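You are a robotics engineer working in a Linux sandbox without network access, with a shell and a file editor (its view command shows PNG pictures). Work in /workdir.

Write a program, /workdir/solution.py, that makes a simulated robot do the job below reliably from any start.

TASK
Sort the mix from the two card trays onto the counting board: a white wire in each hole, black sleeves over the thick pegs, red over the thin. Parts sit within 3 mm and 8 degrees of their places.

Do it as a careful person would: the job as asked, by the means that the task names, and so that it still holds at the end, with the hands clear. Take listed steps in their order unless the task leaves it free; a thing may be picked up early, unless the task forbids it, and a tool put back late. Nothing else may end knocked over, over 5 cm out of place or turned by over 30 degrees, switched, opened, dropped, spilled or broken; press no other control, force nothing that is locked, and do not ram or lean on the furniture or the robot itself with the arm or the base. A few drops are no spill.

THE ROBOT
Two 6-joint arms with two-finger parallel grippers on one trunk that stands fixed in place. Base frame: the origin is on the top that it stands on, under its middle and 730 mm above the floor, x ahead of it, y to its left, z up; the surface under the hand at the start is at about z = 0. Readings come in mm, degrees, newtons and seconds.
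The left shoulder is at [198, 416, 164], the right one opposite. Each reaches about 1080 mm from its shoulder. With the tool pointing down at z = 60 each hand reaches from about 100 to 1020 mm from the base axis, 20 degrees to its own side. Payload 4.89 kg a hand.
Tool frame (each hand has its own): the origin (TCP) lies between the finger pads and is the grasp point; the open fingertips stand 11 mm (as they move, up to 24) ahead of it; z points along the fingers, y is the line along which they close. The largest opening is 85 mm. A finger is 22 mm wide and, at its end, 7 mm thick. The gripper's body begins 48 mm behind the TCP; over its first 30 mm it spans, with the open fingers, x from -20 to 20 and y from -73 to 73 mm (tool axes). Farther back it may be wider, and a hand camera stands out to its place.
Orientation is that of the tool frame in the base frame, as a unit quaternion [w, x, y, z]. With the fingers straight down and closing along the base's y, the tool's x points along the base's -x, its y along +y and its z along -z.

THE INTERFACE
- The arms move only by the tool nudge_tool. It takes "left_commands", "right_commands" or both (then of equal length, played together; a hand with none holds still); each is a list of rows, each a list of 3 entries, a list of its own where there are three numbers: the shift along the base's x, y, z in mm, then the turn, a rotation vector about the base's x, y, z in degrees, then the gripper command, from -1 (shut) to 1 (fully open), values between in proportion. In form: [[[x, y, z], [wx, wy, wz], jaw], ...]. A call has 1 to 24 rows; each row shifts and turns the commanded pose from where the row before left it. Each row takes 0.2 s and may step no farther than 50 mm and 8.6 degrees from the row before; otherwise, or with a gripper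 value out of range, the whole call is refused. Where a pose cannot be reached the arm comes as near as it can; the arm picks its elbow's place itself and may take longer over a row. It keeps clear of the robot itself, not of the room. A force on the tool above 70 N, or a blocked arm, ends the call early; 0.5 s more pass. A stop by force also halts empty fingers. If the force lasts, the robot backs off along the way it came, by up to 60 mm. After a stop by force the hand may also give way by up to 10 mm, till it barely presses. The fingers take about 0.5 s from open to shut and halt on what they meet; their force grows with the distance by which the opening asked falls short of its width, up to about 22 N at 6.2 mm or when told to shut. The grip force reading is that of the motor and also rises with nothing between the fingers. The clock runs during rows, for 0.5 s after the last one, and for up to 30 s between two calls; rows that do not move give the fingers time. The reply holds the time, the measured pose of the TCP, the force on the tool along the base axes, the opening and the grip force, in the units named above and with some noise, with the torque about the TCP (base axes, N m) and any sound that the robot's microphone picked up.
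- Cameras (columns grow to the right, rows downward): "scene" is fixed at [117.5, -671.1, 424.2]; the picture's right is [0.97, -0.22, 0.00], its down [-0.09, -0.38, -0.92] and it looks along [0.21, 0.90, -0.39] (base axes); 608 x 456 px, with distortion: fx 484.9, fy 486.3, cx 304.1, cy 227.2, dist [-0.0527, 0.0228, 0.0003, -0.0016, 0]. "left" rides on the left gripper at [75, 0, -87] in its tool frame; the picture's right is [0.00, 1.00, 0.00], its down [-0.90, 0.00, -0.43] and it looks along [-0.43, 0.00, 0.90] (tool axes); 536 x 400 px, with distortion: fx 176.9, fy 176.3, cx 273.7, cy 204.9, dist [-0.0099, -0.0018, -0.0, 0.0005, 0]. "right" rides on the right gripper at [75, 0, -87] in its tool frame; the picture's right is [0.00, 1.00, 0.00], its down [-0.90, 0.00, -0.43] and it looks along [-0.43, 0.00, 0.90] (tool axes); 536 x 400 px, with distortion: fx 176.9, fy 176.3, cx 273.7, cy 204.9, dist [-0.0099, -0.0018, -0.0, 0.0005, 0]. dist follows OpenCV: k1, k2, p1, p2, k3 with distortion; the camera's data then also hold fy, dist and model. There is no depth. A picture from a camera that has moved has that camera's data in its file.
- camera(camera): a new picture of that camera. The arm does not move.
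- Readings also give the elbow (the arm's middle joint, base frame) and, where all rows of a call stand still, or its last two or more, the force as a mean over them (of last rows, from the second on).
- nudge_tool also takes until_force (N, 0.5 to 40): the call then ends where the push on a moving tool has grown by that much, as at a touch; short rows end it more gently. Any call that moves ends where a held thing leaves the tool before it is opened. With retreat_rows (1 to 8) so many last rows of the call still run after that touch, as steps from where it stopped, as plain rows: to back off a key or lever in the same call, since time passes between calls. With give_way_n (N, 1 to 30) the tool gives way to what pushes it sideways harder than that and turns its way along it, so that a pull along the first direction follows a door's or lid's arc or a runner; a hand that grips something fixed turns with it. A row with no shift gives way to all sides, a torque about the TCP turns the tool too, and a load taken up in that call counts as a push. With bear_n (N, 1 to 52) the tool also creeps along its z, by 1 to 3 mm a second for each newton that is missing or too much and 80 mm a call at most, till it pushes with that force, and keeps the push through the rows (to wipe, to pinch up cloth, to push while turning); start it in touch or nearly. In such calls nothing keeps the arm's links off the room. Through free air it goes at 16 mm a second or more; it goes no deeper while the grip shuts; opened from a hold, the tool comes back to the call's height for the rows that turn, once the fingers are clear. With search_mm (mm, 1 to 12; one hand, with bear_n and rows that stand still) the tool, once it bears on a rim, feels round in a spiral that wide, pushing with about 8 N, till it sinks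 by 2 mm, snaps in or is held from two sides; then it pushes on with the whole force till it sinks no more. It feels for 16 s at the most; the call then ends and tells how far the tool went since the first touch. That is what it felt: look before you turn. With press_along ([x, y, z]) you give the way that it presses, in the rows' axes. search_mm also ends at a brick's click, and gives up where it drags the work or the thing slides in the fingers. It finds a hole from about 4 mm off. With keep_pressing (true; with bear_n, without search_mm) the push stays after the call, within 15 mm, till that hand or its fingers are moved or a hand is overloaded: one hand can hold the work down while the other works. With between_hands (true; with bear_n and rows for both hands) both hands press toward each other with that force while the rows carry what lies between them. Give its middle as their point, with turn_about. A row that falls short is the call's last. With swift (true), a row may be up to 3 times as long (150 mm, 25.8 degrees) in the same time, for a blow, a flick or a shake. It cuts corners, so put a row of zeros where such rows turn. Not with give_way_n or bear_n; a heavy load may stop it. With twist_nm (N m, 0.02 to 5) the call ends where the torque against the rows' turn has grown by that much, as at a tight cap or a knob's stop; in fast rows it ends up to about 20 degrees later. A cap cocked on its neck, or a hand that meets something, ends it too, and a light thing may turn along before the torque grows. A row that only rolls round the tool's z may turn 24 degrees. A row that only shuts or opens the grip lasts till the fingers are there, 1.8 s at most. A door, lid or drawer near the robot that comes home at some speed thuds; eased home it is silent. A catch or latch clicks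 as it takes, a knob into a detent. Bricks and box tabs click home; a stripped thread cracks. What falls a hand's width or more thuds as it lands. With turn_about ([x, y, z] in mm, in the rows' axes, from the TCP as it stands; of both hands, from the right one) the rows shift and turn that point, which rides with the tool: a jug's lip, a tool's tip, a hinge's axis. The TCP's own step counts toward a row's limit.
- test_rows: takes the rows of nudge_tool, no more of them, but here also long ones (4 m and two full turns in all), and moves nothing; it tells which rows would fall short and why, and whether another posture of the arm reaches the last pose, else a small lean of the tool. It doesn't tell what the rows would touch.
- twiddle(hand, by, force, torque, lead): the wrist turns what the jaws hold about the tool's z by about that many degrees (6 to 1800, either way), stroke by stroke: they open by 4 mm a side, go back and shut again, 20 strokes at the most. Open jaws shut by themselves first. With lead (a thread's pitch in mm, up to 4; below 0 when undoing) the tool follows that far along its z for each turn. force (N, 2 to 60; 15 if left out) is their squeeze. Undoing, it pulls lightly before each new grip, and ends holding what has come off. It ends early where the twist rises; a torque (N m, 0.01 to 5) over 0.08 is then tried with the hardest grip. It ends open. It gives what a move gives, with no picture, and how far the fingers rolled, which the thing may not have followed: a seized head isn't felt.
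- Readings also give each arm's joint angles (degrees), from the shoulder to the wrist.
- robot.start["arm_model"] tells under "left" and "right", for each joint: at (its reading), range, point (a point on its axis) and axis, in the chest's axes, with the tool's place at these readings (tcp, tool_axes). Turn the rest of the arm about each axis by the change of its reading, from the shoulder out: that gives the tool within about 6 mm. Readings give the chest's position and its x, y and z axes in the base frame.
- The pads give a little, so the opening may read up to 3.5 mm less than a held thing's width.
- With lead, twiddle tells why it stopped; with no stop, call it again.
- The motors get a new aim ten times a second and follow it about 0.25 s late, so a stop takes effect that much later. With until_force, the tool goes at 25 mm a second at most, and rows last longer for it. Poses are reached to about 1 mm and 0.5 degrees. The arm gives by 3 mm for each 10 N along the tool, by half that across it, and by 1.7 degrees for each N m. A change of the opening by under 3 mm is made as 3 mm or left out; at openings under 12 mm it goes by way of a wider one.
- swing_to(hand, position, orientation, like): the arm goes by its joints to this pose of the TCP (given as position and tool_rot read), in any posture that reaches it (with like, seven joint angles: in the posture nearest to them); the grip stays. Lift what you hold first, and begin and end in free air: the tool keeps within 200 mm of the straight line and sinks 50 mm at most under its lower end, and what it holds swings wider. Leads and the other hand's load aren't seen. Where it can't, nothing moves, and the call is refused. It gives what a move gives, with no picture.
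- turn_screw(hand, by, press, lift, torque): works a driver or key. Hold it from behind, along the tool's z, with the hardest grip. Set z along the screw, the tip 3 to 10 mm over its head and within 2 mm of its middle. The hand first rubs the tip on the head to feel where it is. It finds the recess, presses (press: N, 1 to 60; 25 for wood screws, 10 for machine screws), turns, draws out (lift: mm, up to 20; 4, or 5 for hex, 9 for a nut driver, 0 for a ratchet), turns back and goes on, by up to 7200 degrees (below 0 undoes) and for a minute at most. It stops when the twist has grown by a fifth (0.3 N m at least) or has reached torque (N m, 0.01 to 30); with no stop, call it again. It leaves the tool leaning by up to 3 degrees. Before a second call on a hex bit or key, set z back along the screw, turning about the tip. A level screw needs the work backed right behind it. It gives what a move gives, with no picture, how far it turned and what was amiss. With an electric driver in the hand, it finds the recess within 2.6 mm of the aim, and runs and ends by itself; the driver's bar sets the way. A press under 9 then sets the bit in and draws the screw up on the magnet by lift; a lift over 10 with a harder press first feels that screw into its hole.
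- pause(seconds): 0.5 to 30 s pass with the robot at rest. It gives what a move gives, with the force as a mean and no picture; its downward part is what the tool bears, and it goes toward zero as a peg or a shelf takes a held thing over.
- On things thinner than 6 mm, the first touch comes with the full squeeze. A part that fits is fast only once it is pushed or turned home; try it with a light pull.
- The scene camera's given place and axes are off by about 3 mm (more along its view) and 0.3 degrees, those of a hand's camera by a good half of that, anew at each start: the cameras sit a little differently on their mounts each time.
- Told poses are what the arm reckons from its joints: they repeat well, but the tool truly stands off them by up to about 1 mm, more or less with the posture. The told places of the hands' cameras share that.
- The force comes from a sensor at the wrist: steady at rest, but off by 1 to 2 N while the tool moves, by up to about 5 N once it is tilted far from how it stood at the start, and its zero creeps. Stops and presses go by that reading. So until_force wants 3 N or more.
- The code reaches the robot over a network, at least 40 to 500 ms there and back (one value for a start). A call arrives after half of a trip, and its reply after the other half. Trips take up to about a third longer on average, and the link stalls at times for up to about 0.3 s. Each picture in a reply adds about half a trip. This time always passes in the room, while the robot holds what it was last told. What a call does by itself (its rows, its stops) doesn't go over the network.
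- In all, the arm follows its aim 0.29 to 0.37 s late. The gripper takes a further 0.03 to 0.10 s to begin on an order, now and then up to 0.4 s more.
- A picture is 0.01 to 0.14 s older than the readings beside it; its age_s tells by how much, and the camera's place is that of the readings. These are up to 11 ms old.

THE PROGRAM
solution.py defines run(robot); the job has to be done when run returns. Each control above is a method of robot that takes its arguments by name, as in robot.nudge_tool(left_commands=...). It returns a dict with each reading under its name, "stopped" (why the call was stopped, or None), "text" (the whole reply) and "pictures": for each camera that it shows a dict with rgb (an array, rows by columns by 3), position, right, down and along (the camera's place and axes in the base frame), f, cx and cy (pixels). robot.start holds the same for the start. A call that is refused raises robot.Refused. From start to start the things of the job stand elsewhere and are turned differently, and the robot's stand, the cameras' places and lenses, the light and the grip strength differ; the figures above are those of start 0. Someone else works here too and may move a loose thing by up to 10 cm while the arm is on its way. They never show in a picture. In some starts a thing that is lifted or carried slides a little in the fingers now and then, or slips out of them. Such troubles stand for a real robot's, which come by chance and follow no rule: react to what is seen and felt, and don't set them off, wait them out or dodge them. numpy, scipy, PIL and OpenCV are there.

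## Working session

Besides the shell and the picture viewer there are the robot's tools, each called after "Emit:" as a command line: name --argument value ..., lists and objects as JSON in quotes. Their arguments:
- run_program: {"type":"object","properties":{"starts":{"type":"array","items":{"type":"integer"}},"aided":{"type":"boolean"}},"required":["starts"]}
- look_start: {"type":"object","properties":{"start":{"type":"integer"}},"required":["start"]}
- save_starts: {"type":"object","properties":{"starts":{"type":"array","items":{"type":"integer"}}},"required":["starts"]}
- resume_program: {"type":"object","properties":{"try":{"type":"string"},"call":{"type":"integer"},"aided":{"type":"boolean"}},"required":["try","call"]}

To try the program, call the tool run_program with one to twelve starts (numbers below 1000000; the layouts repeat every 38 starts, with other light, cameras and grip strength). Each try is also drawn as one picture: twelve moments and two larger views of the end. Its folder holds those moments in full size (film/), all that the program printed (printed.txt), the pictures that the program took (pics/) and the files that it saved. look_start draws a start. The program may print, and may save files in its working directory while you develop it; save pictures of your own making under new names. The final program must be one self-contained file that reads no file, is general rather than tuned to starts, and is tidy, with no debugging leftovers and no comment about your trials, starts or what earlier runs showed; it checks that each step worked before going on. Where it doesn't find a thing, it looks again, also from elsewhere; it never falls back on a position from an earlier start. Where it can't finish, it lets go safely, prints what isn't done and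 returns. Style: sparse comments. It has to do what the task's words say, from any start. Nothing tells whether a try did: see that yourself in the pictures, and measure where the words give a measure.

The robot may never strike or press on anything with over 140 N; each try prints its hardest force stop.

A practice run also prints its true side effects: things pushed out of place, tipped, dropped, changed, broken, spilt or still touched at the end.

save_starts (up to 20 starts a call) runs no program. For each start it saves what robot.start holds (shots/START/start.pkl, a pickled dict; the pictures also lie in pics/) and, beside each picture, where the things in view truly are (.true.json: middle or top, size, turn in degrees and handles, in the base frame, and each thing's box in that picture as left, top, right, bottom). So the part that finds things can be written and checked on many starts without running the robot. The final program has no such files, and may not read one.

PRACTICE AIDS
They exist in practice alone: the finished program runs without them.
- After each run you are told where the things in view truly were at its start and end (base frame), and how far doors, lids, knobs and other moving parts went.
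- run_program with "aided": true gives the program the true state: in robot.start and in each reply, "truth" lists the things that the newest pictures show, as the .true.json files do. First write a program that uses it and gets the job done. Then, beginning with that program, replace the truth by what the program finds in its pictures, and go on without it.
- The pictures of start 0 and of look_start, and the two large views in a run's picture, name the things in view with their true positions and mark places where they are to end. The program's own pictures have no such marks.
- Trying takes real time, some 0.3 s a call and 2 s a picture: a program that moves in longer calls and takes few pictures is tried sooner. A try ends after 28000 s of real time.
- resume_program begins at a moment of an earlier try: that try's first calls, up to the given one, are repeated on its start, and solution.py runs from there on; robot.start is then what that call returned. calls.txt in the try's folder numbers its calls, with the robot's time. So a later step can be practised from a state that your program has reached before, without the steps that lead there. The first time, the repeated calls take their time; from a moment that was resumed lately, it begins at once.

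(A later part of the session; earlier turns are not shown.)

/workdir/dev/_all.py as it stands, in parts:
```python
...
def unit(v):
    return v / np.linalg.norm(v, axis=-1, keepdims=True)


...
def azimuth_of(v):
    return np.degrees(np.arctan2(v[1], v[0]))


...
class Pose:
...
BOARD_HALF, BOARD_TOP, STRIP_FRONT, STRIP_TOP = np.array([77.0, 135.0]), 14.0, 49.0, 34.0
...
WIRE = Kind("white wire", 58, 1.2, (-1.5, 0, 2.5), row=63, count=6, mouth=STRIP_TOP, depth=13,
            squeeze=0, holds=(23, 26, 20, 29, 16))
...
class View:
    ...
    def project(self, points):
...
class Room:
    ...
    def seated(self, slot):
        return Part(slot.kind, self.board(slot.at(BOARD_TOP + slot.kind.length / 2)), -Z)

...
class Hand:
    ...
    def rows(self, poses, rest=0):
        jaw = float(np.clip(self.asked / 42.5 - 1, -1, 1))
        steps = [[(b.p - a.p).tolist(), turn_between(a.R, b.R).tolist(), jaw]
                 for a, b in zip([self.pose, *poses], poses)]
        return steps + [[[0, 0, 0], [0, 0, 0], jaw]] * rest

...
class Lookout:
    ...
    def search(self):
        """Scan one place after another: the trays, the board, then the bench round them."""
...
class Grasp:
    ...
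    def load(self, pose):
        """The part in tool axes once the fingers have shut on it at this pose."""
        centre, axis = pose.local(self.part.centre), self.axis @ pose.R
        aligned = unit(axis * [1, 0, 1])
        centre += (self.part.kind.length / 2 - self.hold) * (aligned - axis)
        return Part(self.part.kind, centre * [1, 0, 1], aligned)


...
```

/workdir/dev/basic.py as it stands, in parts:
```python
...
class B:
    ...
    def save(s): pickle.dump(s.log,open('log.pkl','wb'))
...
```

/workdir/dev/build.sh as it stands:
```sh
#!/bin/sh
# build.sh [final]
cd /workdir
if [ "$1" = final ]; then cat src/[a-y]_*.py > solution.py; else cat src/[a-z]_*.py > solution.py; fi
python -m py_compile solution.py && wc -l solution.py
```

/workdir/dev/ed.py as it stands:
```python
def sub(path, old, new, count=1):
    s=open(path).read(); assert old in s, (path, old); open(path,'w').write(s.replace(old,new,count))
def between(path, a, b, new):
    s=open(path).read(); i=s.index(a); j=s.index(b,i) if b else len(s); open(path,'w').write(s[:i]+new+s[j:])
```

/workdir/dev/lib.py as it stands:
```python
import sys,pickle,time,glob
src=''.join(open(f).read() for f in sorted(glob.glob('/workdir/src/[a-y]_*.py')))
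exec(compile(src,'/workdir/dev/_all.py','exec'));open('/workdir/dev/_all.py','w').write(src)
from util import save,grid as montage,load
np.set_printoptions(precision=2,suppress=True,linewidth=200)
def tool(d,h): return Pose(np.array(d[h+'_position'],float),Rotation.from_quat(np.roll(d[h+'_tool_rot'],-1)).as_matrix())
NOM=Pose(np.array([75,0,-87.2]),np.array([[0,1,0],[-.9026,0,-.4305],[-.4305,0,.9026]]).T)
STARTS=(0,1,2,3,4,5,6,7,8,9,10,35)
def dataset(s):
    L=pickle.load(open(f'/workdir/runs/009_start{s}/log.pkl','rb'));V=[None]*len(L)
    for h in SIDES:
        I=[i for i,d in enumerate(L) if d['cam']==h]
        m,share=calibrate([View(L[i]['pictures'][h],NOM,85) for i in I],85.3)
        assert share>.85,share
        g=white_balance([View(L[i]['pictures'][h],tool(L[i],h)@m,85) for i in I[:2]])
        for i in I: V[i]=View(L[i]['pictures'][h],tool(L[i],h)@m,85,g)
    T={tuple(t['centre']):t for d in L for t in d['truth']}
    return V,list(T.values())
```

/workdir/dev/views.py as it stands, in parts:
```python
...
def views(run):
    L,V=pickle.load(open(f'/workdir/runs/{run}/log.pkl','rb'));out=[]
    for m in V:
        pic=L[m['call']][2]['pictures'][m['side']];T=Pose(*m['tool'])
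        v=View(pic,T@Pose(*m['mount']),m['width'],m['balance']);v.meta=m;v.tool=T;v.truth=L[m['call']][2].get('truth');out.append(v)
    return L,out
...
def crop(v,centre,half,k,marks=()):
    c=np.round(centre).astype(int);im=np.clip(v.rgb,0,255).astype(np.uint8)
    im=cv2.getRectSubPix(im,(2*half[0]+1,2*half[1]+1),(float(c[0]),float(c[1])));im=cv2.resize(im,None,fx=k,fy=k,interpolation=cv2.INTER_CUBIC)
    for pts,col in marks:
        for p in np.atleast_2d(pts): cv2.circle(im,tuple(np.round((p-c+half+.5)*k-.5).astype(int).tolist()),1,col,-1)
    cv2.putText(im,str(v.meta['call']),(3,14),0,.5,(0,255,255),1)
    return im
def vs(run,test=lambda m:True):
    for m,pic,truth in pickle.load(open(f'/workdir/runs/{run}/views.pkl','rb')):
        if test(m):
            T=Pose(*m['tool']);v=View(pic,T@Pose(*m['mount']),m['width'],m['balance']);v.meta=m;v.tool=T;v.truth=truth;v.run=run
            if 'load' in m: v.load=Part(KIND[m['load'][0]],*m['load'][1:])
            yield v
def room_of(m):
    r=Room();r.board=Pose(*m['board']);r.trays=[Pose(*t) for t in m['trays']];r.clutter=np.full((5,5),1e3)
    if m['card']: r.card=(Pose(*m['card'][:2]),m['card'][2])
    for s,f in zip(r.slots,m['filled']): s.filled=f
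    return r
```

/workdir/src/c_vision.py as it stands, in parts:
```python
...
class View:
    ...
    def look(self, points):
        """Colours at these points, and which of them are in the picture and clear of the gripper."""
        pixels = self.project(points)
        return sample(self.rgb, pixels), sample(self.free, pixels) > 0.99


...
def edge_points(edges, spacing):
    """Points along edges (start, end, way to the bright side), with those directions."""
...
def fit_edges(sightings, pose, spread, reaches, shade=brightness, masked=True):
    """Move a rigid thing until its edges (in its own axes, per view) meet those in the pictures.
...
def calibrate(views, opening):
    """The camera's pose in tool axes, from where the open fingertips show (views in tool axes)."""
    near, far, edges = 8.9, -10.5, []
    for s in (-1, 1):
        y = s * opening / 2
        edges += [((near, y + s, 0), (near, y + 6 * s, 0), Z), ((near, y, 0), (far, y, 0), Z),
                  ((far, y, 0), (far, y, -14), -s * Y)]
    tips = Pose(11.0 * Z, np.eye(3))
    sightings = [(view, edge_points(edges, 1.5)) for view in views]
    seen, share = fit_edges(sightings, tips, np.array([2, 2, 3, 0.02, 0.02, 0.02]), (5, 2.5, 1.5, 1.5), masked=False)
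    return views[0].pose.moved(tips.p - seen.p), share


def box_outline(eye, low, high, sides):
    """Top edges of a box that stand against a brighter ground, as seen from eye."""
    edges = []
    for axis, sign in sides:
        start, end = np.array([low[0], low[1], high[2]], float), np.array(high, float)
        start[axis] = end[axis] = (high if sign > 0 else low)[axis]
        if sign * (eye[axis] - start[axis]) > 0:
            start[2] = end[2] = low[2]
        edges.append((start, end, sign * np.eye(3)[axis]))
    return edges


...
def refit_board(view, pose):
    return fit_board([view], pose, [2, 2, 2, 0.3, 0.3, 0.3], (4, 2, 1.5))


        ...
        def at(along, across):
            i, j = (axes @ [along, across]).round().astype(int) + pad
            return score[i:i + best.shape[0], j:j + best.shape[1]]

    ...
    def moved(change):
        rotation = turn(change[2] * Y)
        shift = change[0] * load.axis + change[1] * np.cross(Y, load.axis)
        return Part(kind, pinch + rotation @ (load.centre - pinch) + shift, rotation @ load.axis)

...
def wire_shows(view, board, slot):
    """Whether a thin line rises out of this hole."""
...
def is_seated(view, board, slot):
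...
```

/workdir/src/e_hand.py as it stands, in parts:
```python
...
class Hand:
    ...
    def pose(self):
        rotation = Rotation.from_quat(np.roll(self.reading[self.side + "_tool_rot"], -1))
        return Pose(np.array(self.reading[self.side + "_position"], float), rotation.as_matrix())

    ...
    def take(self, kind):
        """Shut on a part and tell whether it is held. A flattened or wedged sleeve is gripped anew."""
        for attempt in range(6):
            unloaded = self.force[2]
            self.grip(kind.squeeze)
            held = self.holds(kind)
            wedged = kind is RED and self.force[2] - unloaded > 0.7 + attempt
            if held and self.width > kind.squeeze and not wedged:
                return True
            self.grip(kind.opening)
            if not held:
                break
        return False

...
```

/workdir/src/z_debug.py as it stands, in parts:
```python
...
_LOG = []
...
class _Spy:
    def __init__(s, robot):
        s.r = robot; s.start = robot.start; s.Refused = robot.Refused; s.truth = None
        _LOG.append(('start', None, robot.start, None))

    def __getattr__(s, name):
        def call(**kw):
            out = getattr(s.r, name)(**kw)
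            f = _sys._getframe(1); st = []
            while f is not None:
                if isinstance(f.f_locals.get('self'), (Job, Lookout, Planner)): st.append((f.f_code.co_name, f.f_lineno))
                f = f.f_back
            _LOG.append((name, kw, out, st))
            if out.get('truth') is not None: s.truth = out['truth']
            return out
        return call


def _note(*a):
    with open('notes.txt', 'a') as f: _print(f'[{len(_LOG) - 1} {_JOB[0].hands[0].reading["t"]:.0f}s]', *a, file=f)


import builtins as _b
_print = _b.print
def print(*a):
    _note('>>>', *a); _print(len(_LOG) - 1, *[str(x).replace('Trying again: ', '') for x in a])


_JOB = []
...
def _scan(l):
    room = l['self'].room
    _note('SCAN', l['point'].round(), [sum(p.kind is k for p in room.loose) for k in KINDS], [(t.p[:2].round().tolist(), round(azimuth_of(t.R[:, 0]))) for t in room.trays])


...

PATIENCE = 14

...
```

View /workdir/v/c15.png

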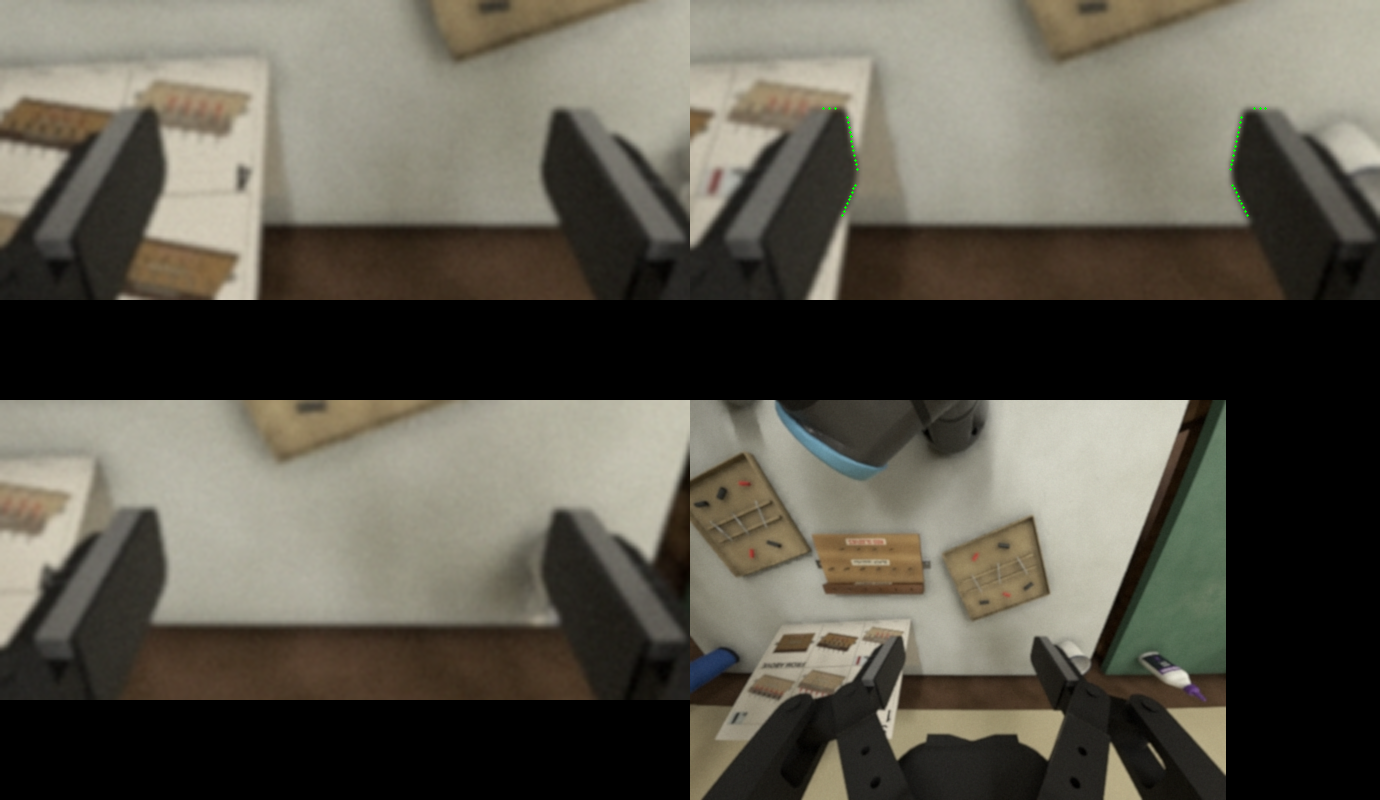

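```bash
cd /workdir; PYTHONPATH=dev python - <<'E'
from ed import *
between('src/c_vision.py','    tips = Pose(11.0 * Z','def box_outline','''    sightings = [(view, edge_points(edges, 1.5)) for view in views]
    tips, spread, fits = 11.0 * Z, np.array([2, 2, 3, 0.02, 0.02, 0.02]), []
    for guess in product((0, 3, -3), (0, 3, -3), (0, 5, -5)):
        fits.append(fit_edges(sightings, Pose(tips + guess, np.eye(3)), spread, (5, 2.5, 1.5, 1.5), masked=False))
        if fits[-1][1] > 0.9:
            break
    seen, share = max(fits, key=lambda fit: fit[1])
    return views[0].pose.moved(tips - seen.p), share


''')
sub('src/e_hand.py','for attempt in range(6):','for attempt in range(4):')
E
cd dev; python - <<'E'
from lib import *
import re
for r in sorted(glob.glob('/workdir/runs/02[04]_start*')):
    L,V=pickle.load(open(r+'/log.pkl','rb'));N=open(r+'/notes.txt').read()
    T0=L[0][2]['truth'];o=[]
    for m in re.finditer(r'PICK . (\w+).*?\[(.*?)\]',N):
        c=np.array(m[2].split(),float);d=min(np.linalg.norm(c-t['centre']) for t in T0 if t['name'].startswith(m[1]))
        if d>4: o.append((m[1],round(d)))
    al=[(float(a),float(b),int(c)) for a,b,c in re.findall(r'truth-est along (\S+) perp (\S+) tilt (\d+)',N)]
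    al=np.array([a for a in al if abs(a[0])<30]).reshape(-1,3)
    sv=re.search(r'SURVEY.*\[array\((.*?)\), array\((.*?)\)',N)
    print(r[-7:],o,len(al),abs(al).max(0) if len(al) else '',sum('left the tool' in (x[2].get('stopped') or '') for x in L),sv and (sv[1],sv[2]))
print(L[0][2]['truth'][0], L[0][2].keys())
E
```

```text
_start1 [('red', 14), ('red', 13)] 22 [2.4 1.2 6. ] 0 ('[ 76.65,  -1.13, -89.64]', '[ 77.46,   1.  , -87.38]')
start19 [] 23 [2.3 1.  7. ] 0 ('[ 76.23,   1.17, -84.74]', '[ 75.  ,  -0.98, -88.05]')
start35 [('white', 65), ('white', 127), ('black', 5), ('red', 170)] 8 [1.6 0.9 3. ] 0 ('[ 75.38,   0.97, -86.43]', '[ 75.27,   1.2 , -88.38]')
_start4 [] 11 [1.5 1.6 3. ] 0 ('[ 74.97,   0.93, -90.06]', '[ 74.56,  -1.33, -87.82]')
_start5 [] 14 [2.  1.3 5. ] 0 ('[ 73.89,  -0.67, -85.42]', '[ 75.  ,  -0.04, -83.87]')
_start6 [('black', 9)] 22 [2.2 1.5 3. ] 1 ('[ 76.49,   0.27, -90.64]', '[ 76.87,   0.53, -89.51]')
_start7 [] 10 [1.  0.9 1. ] 0 ('[ 73.73,  -1.33, -85.34]', '[ 75.58,  -0.24, -88.79]')
_start8 [] 14 [1.6 1.1 2. ] 0 ('[ 74.94,  -0.69, -88.06]', '[ 73.49,  -1.09, -85.11]')
start10 [] 22 [2.2 1.1 4. ] 0 ('[ 76.38,  -1.87, -86.06]', '[ 73.91,   0.05, -87.43]')
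start11 [('black', 6)] 22 [1.9 1.2 2. ] 0 ('[ 74.75,  -0.71, -82.42]', '[ 76.41,  -1.01, -89.89]')
start12 [] 23 [2.4 1.4 2. ] 0 ('[ 73.38,   2.06, -86.55]', '[ 75.25,   0.53, -89.21]')
start13 [] 22 [2.3 1.3 5. ] 0 ('[ 75.73,  -1.89, -85.96]', '[ 75.35,  -0.52, -87.05]')
start14 [] 17 [2.8 1.5 3. ] 0 ('[ 74.65,  -0.47, -86.08]', '[ 75.91,   0.24, -89.06]')
start15 [] 0  0 None
start16 [] 22 [1.2 1.3 3. ] 0 ('[ 73.89,   0.87, -88.02]', '[ 72.24,   0.14, -84.93]')
start17 [] 12 [1.8 0.8 2. ] 0 ('[ 75.59,  -0.47, -88.64]', '[ 75.29,  -3.42, -87.56]')
start18 [] 12 [1.5 1.5 2. ] 0 ('[ 75.9 ,   0.95, -86.98]', '[ 76.2 ,  -0.51, -88.24]')
start20 [] 22 [4.2 1.5 4. ] 0 ('[ 73.48,   0.49, -84.59]', '[ 76.4 ,  -0.62, -87.63]')
start21 [] 22 [2.9 1.7 4. ] 0 ('[ 74.88,   0.54, -85.16]', '[ 74.44,   0.35, -85.77]')
_start9 [] 22 [3.1 1.6 8. ] 0 ('[ 76.44,  -2.69, -88.91]', '[ 72.57,  -0.17, -86.3 ]')
{'name': 'white wire offcut', 'centre': [466.0, 598.0, 13.0], 'size': [2.0, 2.0, 58.0], 'yaw': 165.0, 'tilt': 90, 'foot_top_z': [12.0, 15.0]} dict_keys(['stopped', 'text', 't', 'left_position', 'left_tool_rot', 'left_force', 'left_torque', 'left_gripper_width', 'left_grip_force', 'left_joint angles', 'left_elbow', 'right_position', 'right_tool_rot', 'right_force', 'right_torque', 'right_gripper_width', 'right_grip_force', 'right_joint angles', 'right_elbow', 'chest position', 'chest axes', 'truth', 'arm_model'])
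```

```bash
cd /workdir; grep -A1 -B1 "no room" runs/024_start11/notes.txt | cut -c1-150; PYTHONPATH=dev python - <<'E'
from ed import *
sub('src/z_debug.py','''            out = getattr(s.r, name)(**kw)
            f = _sys._getframe(1); st = []
            while f is not None:
                if isinstance(f.f_locals.get('self'), (Job, Lookout, Planner)): st.append((f.f_code.co_name, f.f_lineno))
                f = f.f_back
''','''            f = _sys._getframe(1); st = []
            while f is not None:
                if isinstance(f.f_locals.get('self'), (Job, Lookout, Planner)): st.append((f.f_code.co_name, f.f_lineno))
                f = f.f_back
            if GREMLIN and name == 'nudge_tool' and st and st[0][0] == 'approach':
                (key, rows), = [(k, v) for k, v in kw.items() if k.endswith('commands')]
                h = _JOB[0].hands[key[0] == 'r']
                if h.load and len(rows) > 8 and s.drops[h.load.kind.name[0]] < GREMLIN[h.load.kind.name[0]] and s.rng.random() < 0.6:
                    s.drops[h.load.kind.name[0]] += 1
                    k = s.rng.integers(1, len(rows) + 1); jaw = rows[0][2]; O = [0, 0, 0]
                    s.r.nudge_tool(**{key: rows[:k]})
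                    out = dict(s.r.nudge_tool(**{key: [[O, O, -0.5]] * 3 + [[O, O, jaw]] * 2}))
                    out['stopped'] = 'the held thing left the tool' if s.rng.random() < 0.8 else None
                    if out['stopped'] is None and rows[k:]: out = s.r.nudge_tool(**{key: rows[k:]})
                    _LOG.append((name, kw, out, st)); _note('GREMLIN', h.load.kind.name, out[key[:-8] + 'position'], out['stopped'])
                    return out
            out = getattr(s.r, name)(**kw)
''')
sub('src/z_debug.py',"s.truth = None\n","s.truth = None\n        s.drops = dict(w=0, b=0, r=0); s.rng = np.random.default_rng(int(robot.start['pictures']['scene']['rgb'].sum()))\n")
sub('src/z_debug.py',"PATIENCE = 14","PATIENCE = 20\nGREMLIN = dict(w=2, b=2, r=2)")
sub('src/z_debug.py',"""[(t.p[:2].round().tolist(), round(azimuth_of(t.R[:, 0]))) for t in room.trays])""","""[(p.kind.name[0], *p.centre.round().astype(int).tolist(), 'up' * p.standing) for p in room.loose if id(p) not in _SEEN and np.linalg.norm((p.centre - l['point'])[:2]) < 250 and not any(np.linalg.norm(p.centre - c) < 4 for c in _SEEN)] if len(_LOG) > 40 else '')
    _SEEN.extend(p.centre.copy() for p in room.loose)
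_SEEN = []""")
sub('src/z_debug.py',"id(p) not in _SEEN and ","")
E
sh dev/build.sh
```

```text
[195 391s] PICK r black [ 220. -151.   10.] az -132 lean 34 hold 9 w 20.1/0.0 explained=0.71 along -0.8 side -0.4
[195 391s] >>> Trying again: no room to take the black sleeve.
[197 396s] SCAN [ 220. -151.   10.] [0, 4, 4] [([312.0, -123.0], -30), ([346.0, 517.0], 15)]
--
[271 548s] PICK r black [ 220. -151.   10.] az -132 lean 28 hold 9 w 20.1/0.0 explained=0.67 along -0.9 side -0.4
[271 548s] >>> Trying again: no room to take the black sleeve.
[273 553s] SCAN [ 220. -151.   10.] [0, 1, 4] [([311.0, -122.0], -30), ([346.0, 517.0], 15)]
1731 solution.py
```

Emit:
run_program --starts '[15,22,23,24,25,26]' --aided true

```text
start 15: the program ran to its end; ended at 2725 s after 1053 calls; force stops 0; side effects: none; picture: runs/025_start15/film.png
truly, at the start (base frame, mm): white wire offcut middle [376.0, 603.0, 13.0], turned -156.0 degrees; black rubber sleeve middle [435.0, 630.0, 10.0], turned -137.0 degrees; red plastic sleeve middle [461.0, 571.0, 8.0], turned -137.0 degrees; white wire offcut middle [397.0, 543.0, 13.0], turned 21.0 degrees; black rubber sleeve middle [486.0, 508.0, 10.0], turned -137.0 degrees; black rubber sleeve middle [325.0, 550.0, 10.0], turned -137.0 degrees; white wire offcut middle [426.0, 483.0, 13.0], turned -157.0 degrees; red plastic sleeve middle [354.0, 477.0, 8.0], turned -137.0 degrees; red plastic sleeve middle [186.0, -58.0, 8.0], turned 35.0 degrees; white wire offcut middle [251.0, -43.0, 13.0], turned 36.0 degrees; black rubber sleeve middle [320.0, -45.0, 10.0], turned 35.0 degrees; black rubber sleeve middle [205.0, -123.0, 10.0], turned 36.0 degrees; white wire offcut middle [271.0, -105.0, 13.0],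 turned -164.0 degrees; red plastic sleeve middle [343.0, -119.0, 8.0], turned 36.0 degrees; white wire offcut middle [286.0, -166.0, 13.0], turned 18.0 degrees; black rubber sleeve middle [225.0, -188.0, 10.0], turned 35.0 degrees
truly, at the end (base frame, mm): white wire offcut middle [436.0, 220.0, 43.0], turned -104.0 degrees; black rubber sleeve middle [383.0, 221.0, 29.0], turned 25.0 degrees; red plastic sleeve middle [333.0, 220.0, 26.0], turned -84.0 degrees; white wire offcut middle [500.0, 268.0, 1.0], turned -71.0 degrees; black rubber sleeve middle [383.0, 305.0, 29.0], turned -138.0 degrees; black rubber sleeve middle [383.0, 263.0, 29.0], turned -4.0 degrees; white wire offcut middle [383.0, 390.0, 1.0], turned 101.0 degrees; red plastic sleeve middle [333.0, 137.0, 26.0], turned 5.0 degrees; red plastic sleeve middle [333.0, 179.0, 26.0], turned 83.0 degrees; white wire offcut middle [438.0, 95.0, 43.0], turned 67.0 degrees; black rubber sleeve middle [383.0, 179.0, 29.0], turned 110.0 degrees; black rubber sleeve middle [383.0, 137.0, 29.0], turned 75.0 degrees; white wire offcut middle [437.0, 137.0, 43.0], turned 0.0 degrees; red plastic sleeve middle [372.0, 105.0, 26.0], turned 103.0 degrees; white wire offcut middle [287.0, -166.0, 13.0], turned 19.0 degrees; black rubber sleeve middle [383.0, 95.0, 29.0], turned 75.0 degrees
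53 something slipped in the left hand.
73 something slipped in the left hand.
135 something slipped in the right hand.
213 the black sleeve isn't in its place.
250 the black sleeve isn't in its place.
365 the black sleeve isn't in its place.
456 the red sleeve isn't in the fingers as it was.
481 something slipped in the left hand.
539 no clear way for the right hand.
545 no clear way for the right hand.
551 no clear way for the right hand.
557 no clear way for the right hand.
563 no clear way for the right hand.
569 no clear way for the right hand.
1046 Not done: 1 x red sleeve not in place.
1046 real 1815 cpu 457

start 22: the program ran to its end; ended at 1371 s after 612 calls; force stops 0; side effects: none; picture: runs/025_start22/film.png
truly, at the start (base frame, mm): white wire offcut middle [350.0, 601.0, 13.0], turned -161.0 degrees; black rubber sleeve middle [412.0, 622.0, 10.0], turned -142.0 degrees; red plastic sleeve middle [432.0, 561.0, 8.0], turned -143.0 degrees; white wire offcut middle [366.0, 539.0, 13.0], turned 16.0 degrees; black rubber sleeve middle [450.0, 496.0, 10.0], turned -143.0 degrees; black rubber sleeve middle [294.0, 553.0, 10.0], turned -143.0 degrees; white wire offcut middle [388.0, 477.0, 13.0], turned -162.0 degrees; red plastic sleeve middle [316.0, 478.0, 8.0], turned -142.0 degrees; red plastic sleeve middle [281.0, -54.0, 8.0], turned 8.0 degrees; white wire offcut middle [345.0, -71.0, 13.0], turned 8.0 degrees; black rubber sleeve middle [406.0, -105.0, 10.0], turned 8.0 degrees; black rubber sleeve middle [267.0, -121.0, 10.0], turned 8.0 degrees; white wire offcut middle [334.0, -136.0, 13.0], turned 168.0 degrees; red plastic sleeve middle [392.0, -181.0, 8.0], turned 8.0 degrees; white wire offcut middle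 [320.0, -196.0, 13.0], turned -9.0 degrees; black rubber sleeve middle [255.0, -188.0, 10.0], turned 8.0 degrees
truly, at the end (base frame, mm): 
37 something slipped in the left hand.
72 something slipped in the left hand.
116 something slipped in the left hand.
133 something slipped in the left hand.
140 the black sleeve isn't where it was.
222 the black sleeve isn't where it was.
230 the fingers met something.
239 the fingers met something.
244 the black sleeve isn't where it was.
252 the fingers met something.
260 the fingers met something.
269 the fingers met something.
280 the black sleeve isn't where it was.
302 the black sleeve isn't where it was.
306 the black sleeve isn't where it was.
312 the black sleeve isn't where it was.
529 the red sleeve isn't in the fingers as it was.
552 the red sleeve isn't in the fingers as it was.
567 the red sleeve isn't where it was.
577 the red sleeve isn't where it was.
604 Not done: 1 x white wire, 2 x black sleeve, 2 x red sleeve not in place.
604 real 1023 cpu 274

start 23: the program ran to its end; ended at 3067 s after 1227 calls; force stops 0; side effects: none; picture: runs/025_start23/film.png
truly, at the start (base frame, mm): white wire offcut middle [327.0, 556.0, 13.0], turned -158.0 degrees; black rubber sleeve middle [388.0, 581.0, 10.0], turned -139.0 degrees; red plastic sleeve middle [412.0, 522.0, 8.0], turned -139.0 degrees; white wire offcut middle [347.0, 495.0, 13.0], turned 19.0 degrees; black rubber sleeve middle [433.0, 457.0, 10.0], turned -139.0 degrees; black rubber sleeve middle [275.0, 505.0, 10.0], turned -139.0 degrees; white wire offcut middle [373.0, 435.0, 13.0], turned -159.0 degrees; red plastic sleeve middle [301.0, 432.0, 8.0], turned -139.0 degrees; red plastic sleeve middle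 [275.0, -18.0, 8.0], turned -7.0 degrees; white wire offcut middle [333.0, -50.0, 13.0], turned -7.0 degrees; black rubber sleeve middle [383.0, -98.0, 10.0], turned -7.0 degrees; black rubber sleeve middle [245.0, -78.0, 10.0], turned -7.0 degrees; white wire offcut middle [306.0, -110.0, 13.0], turned 153.0 degrees; red plastic sleeve middle [350.0, -169.0, 8.0], turned -7.0 degrees; white wire offcut middle [277.0, -165.0, 13.0], turned -24.0 degrees; leaflet middle [610.0, 105.0, 133.0], turned -88.0 degrees
truly, at the end (base frame, mm): white wire offcut middle [437.0, 137.0, 43.0], turned 10.0 degrees; black rubber sleeve middle [383.0, 221.0, 29.0], turned 47.0 degrees; red plastic sleeve middle [333.0, 221.0, 26.0], turned 30.0 degrees; white wire offcut middle [436.0, 305.0, 43.0], turned -90.0 degrees; black rubber sleeve middle [383.0, 137.0, 29.0], turned 19.0 degrees; black rubber sleeve middle [383.0, 263.0, 29.0], turned -72.0 degrees; white wire offcut middle [475.0, 291.0, 1.0], turned 132.0 degrees; red plastic sleeve middle [333.0, 263.0, 26.0], turned -82.0 degrees; red plastic sleeve middle [333.0, 179.0, 26.0], turned -137.0 degrees; white wire offcut middle [437.0, 221.0, 43.0], turned 19.0 degrees; black rubber sleeve middle [354.0, 19.0, 6.0], turned -107.0 degrees; black rubber sleeve middle [383.0, 305.0, 29.0], turned 2.0 degrees; white wire offcut middle [437.0, 263.0, 43.0], turned 25.0 degrees; red plastic sleeve middle [333.0, 137.0, 26.0], turned -25.0 degrees; white wire offcut middle [437.0, 95.0, 43.0], turned 69.0 degrees; black rubber sleeve middle [383.0, 95.0, 29.0], turned 89.0 degrees
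36 something slipped in the left hand.
59 the white wire isn't in the fingers as it was.
143 something slipped in the right hand.
162 something slipped in the right hand.
175 no room to take the black sleeve.
226 the black sleeve isn't in its place.
263 the black sleeve isn't in its place.
556 something slipped in the right hand.
573 the red sleeve isn't in the fingers as it was.
1219 Not done: 1 x white wire, 1 x black sleeve not in place.
1219 real 2160 cpu 648

start 24: the program ran to its end; ended at 1156 s after 554 calls; force stops 0; side effects: none; picture: runs/025_start24/film.png
truly, at the start (base frame, mm): white wire offcut middle [359.0, 612.0, 13.0], turned 161.0 degrees; black rubber sleeve middle [421.0, 590.0, 10.0], turned 180.0 degrees; red plastic sleeve middle [400.0, 530.0, 8.0], turned 179.0 degrees; white wire offcut middle [334.0, 553.0, 13.0], turned -22.0 degrees; black rubber sleeve middle [373.0, 467.0, 10.0], turned 180.0 degrees; black rubber sleeve middle [286.0, 608.0, 10.0], turned 180.0 degrees; white wire offcut middle [314.0, 490.0, 13.0], turned 160.0 degrees; red plastic sleeve middle [257.0, 536.0, 8.0], turned 180.0 degrees; red plastic sleeve middle [277.0, -59.0, 8.0], turned 26.0 degrees; white wire offcut middle [343.0, -54.0, 13.0], turned 26.0 degrees; black rubber sleeve middle [412.0, -68.0, 10.0], turned 26.0 degrees; black rubber sleeve middle [285.0, -126.0, 10.0], turned 26.0 degrees; white wire offcut middle [354.0, -119.0, 13.0], turned -174.0 degrees; red plastic sleeve middle [422.0, -145.0, 8.0], turned 26.0 degrees; white wire offcut middle [359.0, -181.0, 13.0], turned 9.0 degrees; black rubber sleeve middle [295.0, -193.0, 10.0], turned 26.0 degrees
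truly, at the end (base frame, mm): white wire offcut middle [437.0, 221.0, 43.0], turned 20.0 degrees; black rubber sleeve middle [383.0, 305.0, 29.0], turned -37.0 degrees; red plastic sleeve middle [333.0, 221.0, 26.0], turned -25.0 degrees; white wire offcut middle [437.0, 305.0, 43.0], turned -41.0 degrees; black rubber sleeve middle [383.0, 221.0, 29.0], turned 48.0 degrees; black rubber sleeve middle [383.0, 263.0, 29.0], turned -73.0 degrees; white wire offcut middle [437.0, 263.0, 43.0], turned -101.0 degrees; red plastic sleeve middle [333.0, 263.0, 26.0], turned -91.0 degrees; red plastic sleeve middle [333.0, 179.0, 26.0], turned 84.0 degrees; white wire offcut middle [437.0, 95.0, 43.0], turned 69.0 degrees; black rubber sleeve middle [383.0, 179.0, 29.0], turned 72.0 degrees; black rubber sleeve middle [383.0, 95.0, 29.0], turned 72.0 degrees; white wire offcut middle [437.0, 179.0, 43.0], turned 5.0 degrees; red plastic sleeve middle [333.0, 136.0, 26.0], turned -176.0 degrees; white wire offcut middle [437.0, 137.0, 43.0], turned 76.0 degrees; black rubber sleeve middle [383.0, 137.0, 29.0], turned 74.0 degrees
36 something slipped in the left hand.
50 something slipped in the left hand.
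168 the fingers missed the white wire.
181 the fingers missed the white wire.
193 the fingers missed the white wire.
267 something slipped in the left hand.
310 something slipped in the left hand.
441 something slipped in the right hand.
464 something slipped in the left hand.
548 All parts are in place.
548 real 824 cpu 136

start 25: the program ran to its end; ended at 979 s after 501 calls; force stops 0; side effects: none; picture: runs/025_start25/film.png
truly, at the start (base frame, mm): white wire offcut middle [273.0, 583.0, 13.0], turned -144.0 degrees; black rubber sleeve middle [326.0, 621.0, 10.0], turned -125.0 degrees; red plastic sleeve middle [363.0, 570.0, 8.0], turned -125.0 degrees; white wire offcut middle [306.0, 529.0, 13.0], turned 33.0 degrees; black rubber sleeve middle [400.0, 512.0, 10.0], turned -125.0 degrees; black rubber sleeve middle [234.0, 521.0, 10.0], turned -125.0 degrees; white wire offcut middle [347.0, 476.0, 13.0], turned -145.0 degrees; red plastic sleeve middle [277.0, 456.0, 8.0], turned -125.0 degrees; red plastic sleeve middle [304.0, -130.0, 8.0], turned 43.0 degrees; white wire offcut middle [366.0, -106.0, 13.0], turned 44.0 degrees; black rubber sleeve middle [435.0, -99.0, 10.0], turned 43.0 degrees; black rubber sleeve middle [331.0, -192.0, 10.0], turned 43.0 degrees; white wire offcut middle [395.0, -165.0, 13.0], turned -157.0 degrees; red plastic sleeve middle [468.0, -169.0, 8.0], turned 44.0 degrees; white wire offcut middle [418.0, -223.0, 13.0], turned 26.0 degrees; black rubber sleeve middle [360.0, -254.0, 10.0], turned 43.0 degrees
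truly, at the end (base frame, mm): 
38 something slipped in the left hand.
56 something slipped in the left hand.
95 something slipped in the left hand.
119 the fingers missed the black sleeve.
166 the fingers missed the black sleeve.
231 something slipped in the right hand.
332 something slipped in the left hand.
354 the red sleeve isn't in the fingers as it was.
367 the red sleeve isn't where it was.
494 All parts are in place.
494 real 724 cpu 142

start 26: the program ran to its end; ended at 1112 s after 461 calls; force stops 0; side effects: none; picture: runs/025_start26/film.png
truly, at the start (base frame, mm): white wire offcut middle [296.0, 555.0, 13.0], turned -165.0 degrees; black rubber sleeve middle [359.0, 572.0, 10.0], turned -146.0 degrees; red plastic sleeve middle [376.0, 510.0, 8.0], turned -146.0 degrees; white wire offcut middle [308.0, 492.0, 13.0], turned 13.0 degrees; black rubber sleeve middle [390.0, 444.0, 10.0], turned -146.0 degrees; black rubber sleeve middle [238.0, 510.0, 10.0], turned -146.0 degrees; white wire offcut middle [327.0, 429.0, 13.0], turned -165.0 degrees; red plastic sleeve middle [255.0, 434.0, 8.0], turned -146.0 degrees; red plastic sleeve middle [240.0, -4.0, 8.0], turned 6.0 degrees; white wire offcut middle [304.0, -23.0, 13.0], turned 6.0 degrees; black rubber sleeve middle [363.0, -59.0, 10.0], turned 6.0 degrees; black rubber sleeve middle [224.0, -71.0, 10.0], turned 6.0 degrees; white wire offcut middle [291.0, -88.0, 13.0], turned 166.0 degrees; red plastic sleeve middle [347.0, -135.0, 8.0], turned 6.0 degrees; white wire offcut middle [274.0, -148.0, 13.0], turned -11.0 degrees; black rubber sleeve middle [210.0, -137.0, 10.0], turned 6.0 degrees
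truly, at the end (base frame, mm): white wire offcut middle [298.0, 556.0, 13.0], turned -165.0 degrees; black rubber sleeve middle [383.0, 305.0, 29.0], turned -147.0 degrees; red plastic sleeve middle [333.0, 179.0, 26.0], turned 14.0 degrees; white wire offcut middle [438.0, 95.0, 43.0], turned -3.0 degrees; black rubber sleeve middle [383.0, 221.0, 29.0], turned 50.0 degrees; black rubber sleeve middle [383.0, 263.0, 29.0], turned 45.0 degrees; white wire offcut middle [443.0, 303.0, 35.0], turned 13.0 degrees; red plastic sleeve middle [333.0, 221.0, 26.0], turned 125.0 degrees; red plastic sleeve middle [333.0, 263.0, 26.0], turned 20.0 degrees; white wire offcut middle [304.0, -23.0, 13.0], turned -13.0 degrees; black rubber sleeve middle [383.0, 179.0, 29.0], turned -177.0 degrees; black rubber sleeve middle [383.0, 95.0, 29.0], turned 77.0 degrees; white wire offcut middle [291.0, -88.0, 13.0], turned 167.0 degrees; red plastic sleeve middle [333.0, 137.0, 26.0], turned 80.0 degrees; white wire offcut middle [274.0, -148.0, 13.0], turned -13.0 degrees; black rubber sleeve middle [383.0, 137.0, 29.0], turned 81.0 degrees
36 something slipped in the left hand.
51 something slipped in the left hand.
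105 something slipped in the left hand.
199 the black sleeve isn't in the fingers as it was.
286 something slipped in the right hand.
330 no way to a place for the red sleeve.
356 the red sleeve isn't in the fingers as it was.
453 All parts are in place.
453 real 781 cpu 139
```

```bash
cd /workdir; cat > dev/drops.py <<'E'
from lib import *
import re
for r in sys.argv[1:]:
    L,V=pickle.load(open(f'/workdir/runs/{r}/log.pkl','rb'));N=open(f'/workdir/runs/{r}/notes.txt').read().split('\n')
    print('==',r)
    for j,l in enumerate(N):
        m=re.match(r'\[(\d+) .*GREMLIN (\w+) \w+ \[(.*?)\]',l)
        if m:
            c=int(m[1]);p=np.array(m[3].split(','),float)
            T0=[t['centre'] for t in L[c-2][2].get('truth') or []]
            new={}
            for k in range(c+1,min(c+16,len(L))):
                if L[k][0]=='camera':
                    for t in L[k][2].get('truth') or []:
                        if t['name'].startswith(m[2]) and np.linalg.norm((t['centre']-p)[:2])<200 and not any(np.linalg.norm(np.subtract(t['centre'],x))<2 for x in [*T0,*[u['centre'] for u in L[0][2]['truth']]]) and not (t['tilt'] in(0,1,2,3,4,5,175,176,177,178,179,180) and t['centre'][2] in (43,29,26)): new[tuple(t['centre'])]=t['tilt']
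            found=[re.sub(r'.*\] \[\d, \d, \d+\] ','',x)for x in N[j+1:j+9] if 'SCAN' in x and '(' in x]
            print(c,m[2],p.round(),'->',new,'| found',found,[x[-16:] for x in N[j+1:j+9] if 'INSPECT' in x])
E
cd dev; python drops.py 025_start15 025_start22 025_start23 025_start24 025_start25 025_start26 | cut -c1-300
```

```text
== 025_start15
53 white [419. 349. 114.] -> {(383.0, 390.0, 1.0): 90} | found [] ['0011110000000000']
73 white [497. 235. 127.] -> {(500.0, 268.0, 1.0): 90} | found [] ['0011110000000000']
135 black [349.  22. 155.] -> {(409.0, 25.0, 6.0): 90} | found [] ['1111110000000000']
240 black [362. 173.  88.] -> {} | found [] []
454 red [329. 114.  82.] -> {} | found [] ['1111111111110100']
481 red [472. 413. 140.] -> {(433.0, 393.0, 4.0): 90} | found [] []
== 025_start22
37 white [460. 416.  96.] -> {(465.0, 417.0, 1.0): 90} | found [] []
72 white [426. 371.  87.] -> {(442.0, 372.0, 1.0): 90} | found [] ['1111110000000000']
116 black [407. 590. 128.] -> {(387.0, 584.0, 10.0): 90} | found [] []
133 black [373. 396.  76.] -> {(337.0, 378.0, 6.0): 90} | found [] []
527 red [330. 156.  81.] -> {} | found [] ['0111111111000011']
550 red [328. 114.  81.] -> {} | found [] ['0111111111000011']
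== 025_start23
36 white [462. 269. 126.] -> {(475.0, 291.0, 1.0): 90} | found [] ['0111110000000000']
55 white [487. 365. 159.] -> {(352.0, 499.0, 13.0): 90} | found [] ['0011010000000000']
143 black [394. -16.  80.] -> {(354.0, 19.0, 6.0): 90} | found [] []
162 black [378. 119. 158.] -> {(391.0, 168.0, 20.0): 90} | found [] ['1111110000000000']
556 red [362. -52.  96.] -> {(377.0, -44.0, 8.0): 90} | found [] []
571 red [330. 159.  82.] -> {(270.0, 119.0, 4.0): 90} | found [] ['1101111101110000']
== 025_start24
36 white [390. 515.  91.] -> {(376.0, 520.0, 5.0): 90} | found [] []
50 white [330. 486. 101.] -> {(322.0, 489.0, 13.0): 90} | found [] []
267 black [365. 342. 107.] -> {(346.0, 376.0, 6.0): 90} | found [] ['1111110001000000']
310 black [363. 340.  76.] -> {(340.0, 307.0, 20.0): 90} | found [] ['1111110001100000']
441 red [422.  50. 106.] -> {(277.0, 117.0, 4.0): 90} | found [] ['1111111111110100']
464 red [279. 111.  83.] -> {(232.0, 132.0, 4.0): 90} | found [] ['1111111111110100']
== 025_start25
38 white [471. 345. 123.] -> {(459.0, 383.0, 1.0): 90} | found [] ['0111110000000000']
56 white [470. 384.  86.] -> {(471.0, 382.0, 3.0): 94} | found [] []
95 black [492. 290. 147.] -> {(489.0, 284.0, 6.0): 90} | found [] ['1111110000000000']
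231 black [409. -66.  90.] -> {} | found [] []
332 red [310. 290. 115.] -> {} | found [] ['1111111111110000']
351 red [385. 644. 148.] -> {} | found [] ['1111111111110000']
== 025_start26
36 white [306. 561. 110.] -> {} | found [] []
51 white [437. 237. 152.] -> {(443.0, 303.0, 35.0): 90} | found [] ['0111110000000000']
105 black [414. 188. 118.] -> {(494.0, 204.0, 6.0): 90} | found [] ['1111110000000000']
197 black [378. 157.  88.] -> {(369.0, -11.0, 10.0): 90} | found [] ['1111110001110000']
286 red [325. 150.  82.] -> {(343.0, 163.0, 18.0): 90} | found [] ['1111111111110000']
354 red [333. 202.  82.] -> {(287.0, 187.0, 12.0): 180} | found [] ['1111111111111000']
```

```bash
cd /workdir/dev; python - <<'E'
from views import *
ims=[]
for run,idx in (('024_start10',(-3,-1)),('024_start11',(-2,)),('024_start12',(-1,)),('025_start26',(2,3)),('025_start23',(2,)),('025_start22',(-1,))):
    V=list(vs(run,lambda m:m['fn']=='look_down'))
    V=[v for v in V if v.tool.p[2]<200]
    for i in idx:
        v=V[i];b=Pose(*v.meta['board'])
        ims.append(crop(v,v.project(b([40,0,34])),(140,55),2.5))
save('w1',montage(ims,2))
E
```

```text
(no output)
```

View /workdir/v/w1.png

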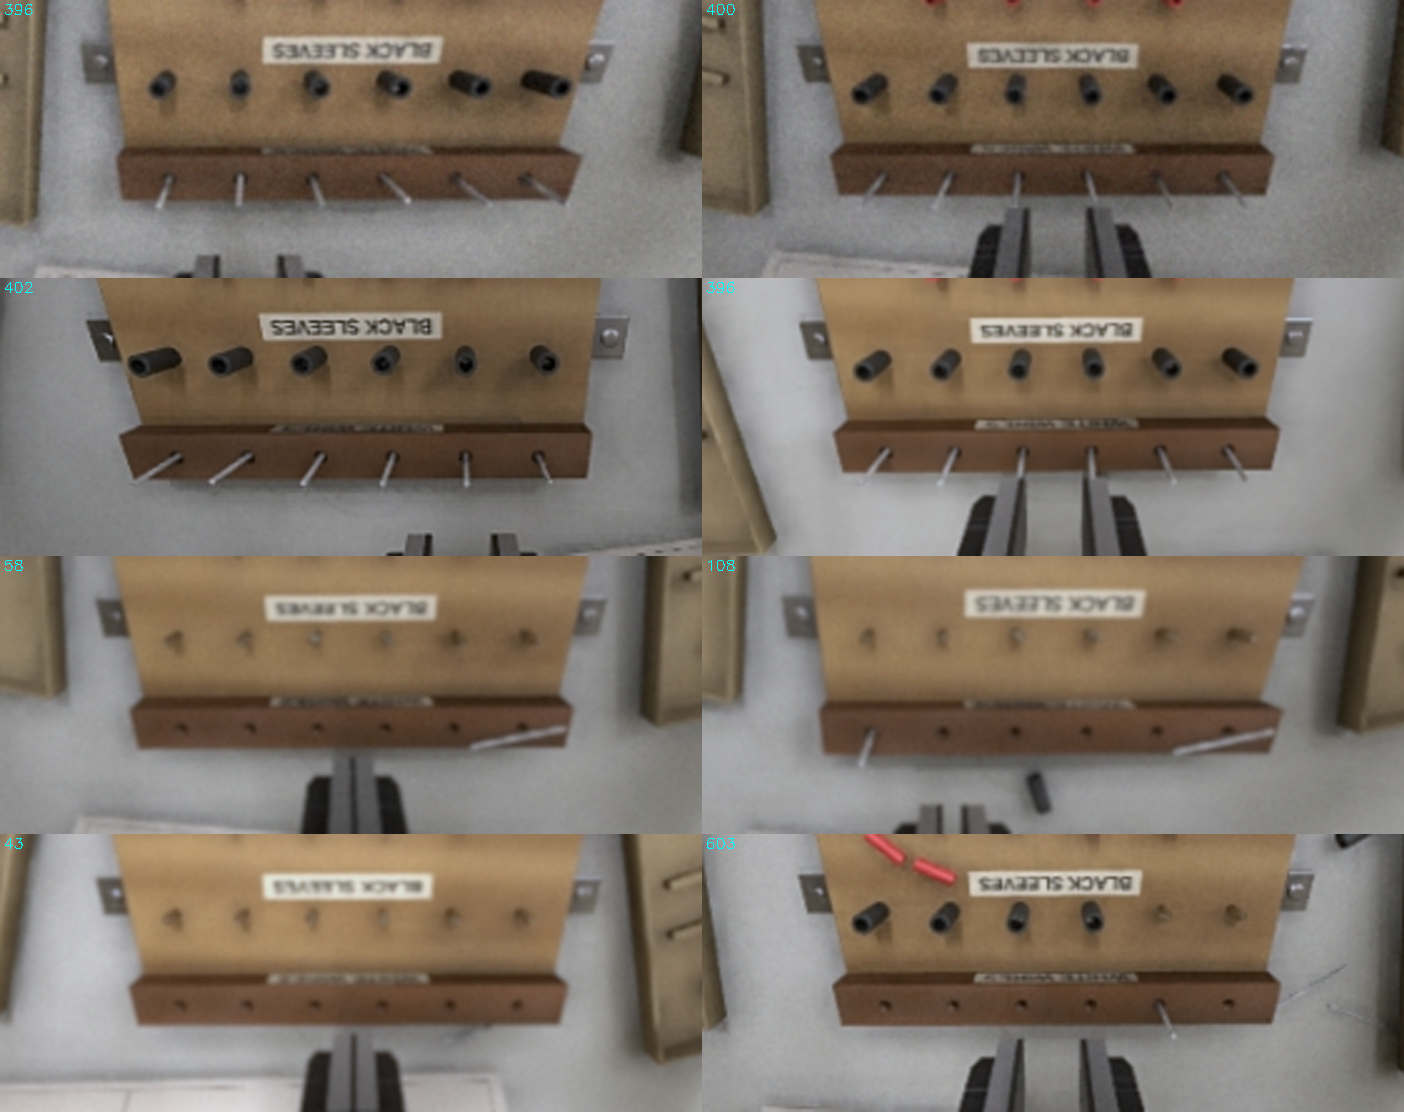

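```bash
cd /workdir; PYTHONPATH=dev python - <<'E'
from ed import *
between('src/c_vision.py','def wire_shows','def is_seated','''def wire_shows(view, board, slot):
    """Whether a thin line rises out of this hole; only the stretch that shows clear of the hole counts."""
    mouth = board(slot.at(STRIP_TOP))
    sight = mouth - view.pose.p
    across, steepness = unit(np.cross(Z, sight)), -sight[2] / np.linalg.norm(sight[:2])
    offsets, slants = np.meshgrid(np.arange(-2, 2.1, 0.5), np.arange(-0.12, 0.13, 0.02))
    heights = np.linspace(4.5, 10.5, 5)[:, None, None] * np.clip(steepness, 1, 3.2)
    line = mouth + heights[..., None] * Z + (offsets + heights * slants)[..., None] * across
    wire, left, right = (np.log(view.look(line + side * 3.5 * across)[0] + 10) for side in (0, -1, 1))
    ridge = ((wire - left) * (wire - right)).sum(-1)
    if steepness > 1.5:
        ridge *= wire[..., 2] > left[..., 2]
    wire_shows.debug = np.sqrt(np.median(ridge, axis=0).max().clip(0))
    return wire_shows.debug > 0.15


''')
E
cd dev; cat > t19.py <<'E'
from views import *
import collections
S=collections.defaultdict(list)
for r in sorted(glob.glob('/workdir/runs/02[045]_start*')):
    run=r.split('/')[-1];known=None
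    for v in vs(run,lambda m:(m['fn']=='look_down' and m['tool'][0][2]<200) or (m['fn']=='place' and not m['held'])):
        room=room_of(v.meta)
        if v.meta['fn']=='look_down' and np.linalg.norm((v.tool.p-room.board.p)[:2])>100: continue
        b=refit_board(v,room.board)[0]
        for s in room.slots:
            if v.meta['fn']=='place' and (s.kind.name!=v.meta['slot'][0] or abs(s.y-v.meta['slot'][1])>50): continue
            c=room.seated(s).centre
            t=any(np.linalg.norm(c-u['centre'])<4 for u in v.truth or [])
            if not t and s.filled and run[:3]!='025': t=True
            if v.meta['fn']=='place' and s.y!=v.meta['slot'][1] and (t or s.filled): continue
            ok=is_seated(v,b,s)
            S[v.meta['fn'],s.kind.name,t].append((bool(ok),float(wire_shows.debug if s.kind is WIRE else is_seated.debug[0]),run[-7:],v.meta['call'],s.y))
for k,x in sorted(S.items()):
    a=np.array([y[1] for y in x]);bad=[y[1:] for y in x if y[0]!=k[2]]
    print(k,len(x),np.percentile(a,[0,1,10,50,90,99,100]),len(bad),[(round(b[0],2),*b[1:]) for b in bad[:6]])
E
python t19.py
```

```text
('look_down', 'black sleeve', False) 564 [0.   0.06 0.12 0.14 0.57 0.6  0.63] 179 [(0.55, 'start22', 316, -105.0), (0.56, 'start22', 316, -63.0), (0.55, 'start22', 316, -21.0), (0.58, 'start22', 316, 21.0), (0.57, 'start22', 318, -105.0), (0.59, 'start22', 318, -63.0)]
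('look_down', 'black sleeve', True) 774 [0.   0.   0.5  0.53 0.58 0.61 0.63] 18 [(0.0, 'start15', 679, -105.0), (0.31, 'start15', 682, -105.0), (0.0, 'start15', 682, 105.0), (0.0, 'start15', 836, -105.0), (0.31, 'start15', 839, -105.0), (0.0, 'start15', 839, 105.0)]
('look_down', 'red sleeve', False) 504 [0.   0.   0.   0.01 0.39 0.48 0.52] 66 [(0.4, 'start22', 533, 21.0), (0.39, 'start22', 533, 63.0), (0.45, 'start22', 535, 21.0), (0.38, 'start22', 535, 63.0), (0.45, 'start22', 537, 21.0), (0.39, 'start22', 537, 63.0)]
('look_down', 'red sleeve', True) 388 [0.26 0.32 0.35 0.42 0.49 0.54 0.57] 0 []
('look_down', 'white wire', False) 642 [0.   0.   0.   0.02 0.2  1.26 1.33] 69 [(0.25, 'start15', 679, -21.0), (0.15, 'start15', 682, 63.0), (0.48, 'start15', 682, 105.0), (0.25, 'start15', 836, -21.0), (0.17, 'start15', 839, 63.0), (0.49, 'start15', 839, 105.0)]
('look_down', 'white wire', True) 696 [0.   0.08 0.49 0.9  1.36 1.61 1.8 ] 13 [(0.14, 'start35', 393, 63.0), (0.0, '_start6', 416, 63.0), (0.15, '_start6', 420, 63.0), (0.08, 'start15', 679, -105.0), (0.13, 'start15', 679, -63.0), (0.07, 'start15', 836, -105.0)]
('place', 'black sleeve', False) 132 [0.   0.   0.   0.09 0.28 0.62 0.63] 8 [(0.62, 'start22', 171, -21.0), (0.61, 'start22', 198, -63.0), (0.6, 'start22', 219, -105.0), (0.63, 'start25', 197, -21.0), (0.6, 'start25', 219, -63.0), (0.6, 'start25', 263, -105.0)]
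('place', 'black sleeve', True) 139 [0.55 0.56 0.57 0.59 0.62 0.64 0.65] 0 []
('place', 'red sleeve', False) 80 [0.   0.   0.   0.   0.01 0.48 0.49] 6 [(0.47, 'start22', 497, 21.0), (0.42, 'start22', 516, 63.0), (0.47, 'start25', 392, 21.0), (0.4, 'start25', 413, -21.0), (0.45, 'start25', 434, -63.0), (0.49, 'start25', 456, 63.0)]
('place', 'red sleeve', True) 91 [0.23 0.24 0.38 0.45 0.52 0.58 0.6 ] 0 []
('place', 'white wire', False) 107 [0.   0.   0.   0.06 0.31 0.43 1.26] 32 [(0.21, '_start1', 68, 105.0), (0.36, 'start19', 68, 105.0), (0.42, 'start35', 45, 63.0), (0.31, 'start35', 65, 105.0), (0.23, '_start4', 66, 105.0), (0.21, '_start5', 69, 105.0)]
('place', 'white wire', True) 131 [0.07 0.12 0.42 0.86 1.43 1.66 1.79] 3 [(0.07, 'start35', 127, -63.0), (0.12, '_start6', 127, -63.0), (0.13, 'start24', 116, -63.0)]
```

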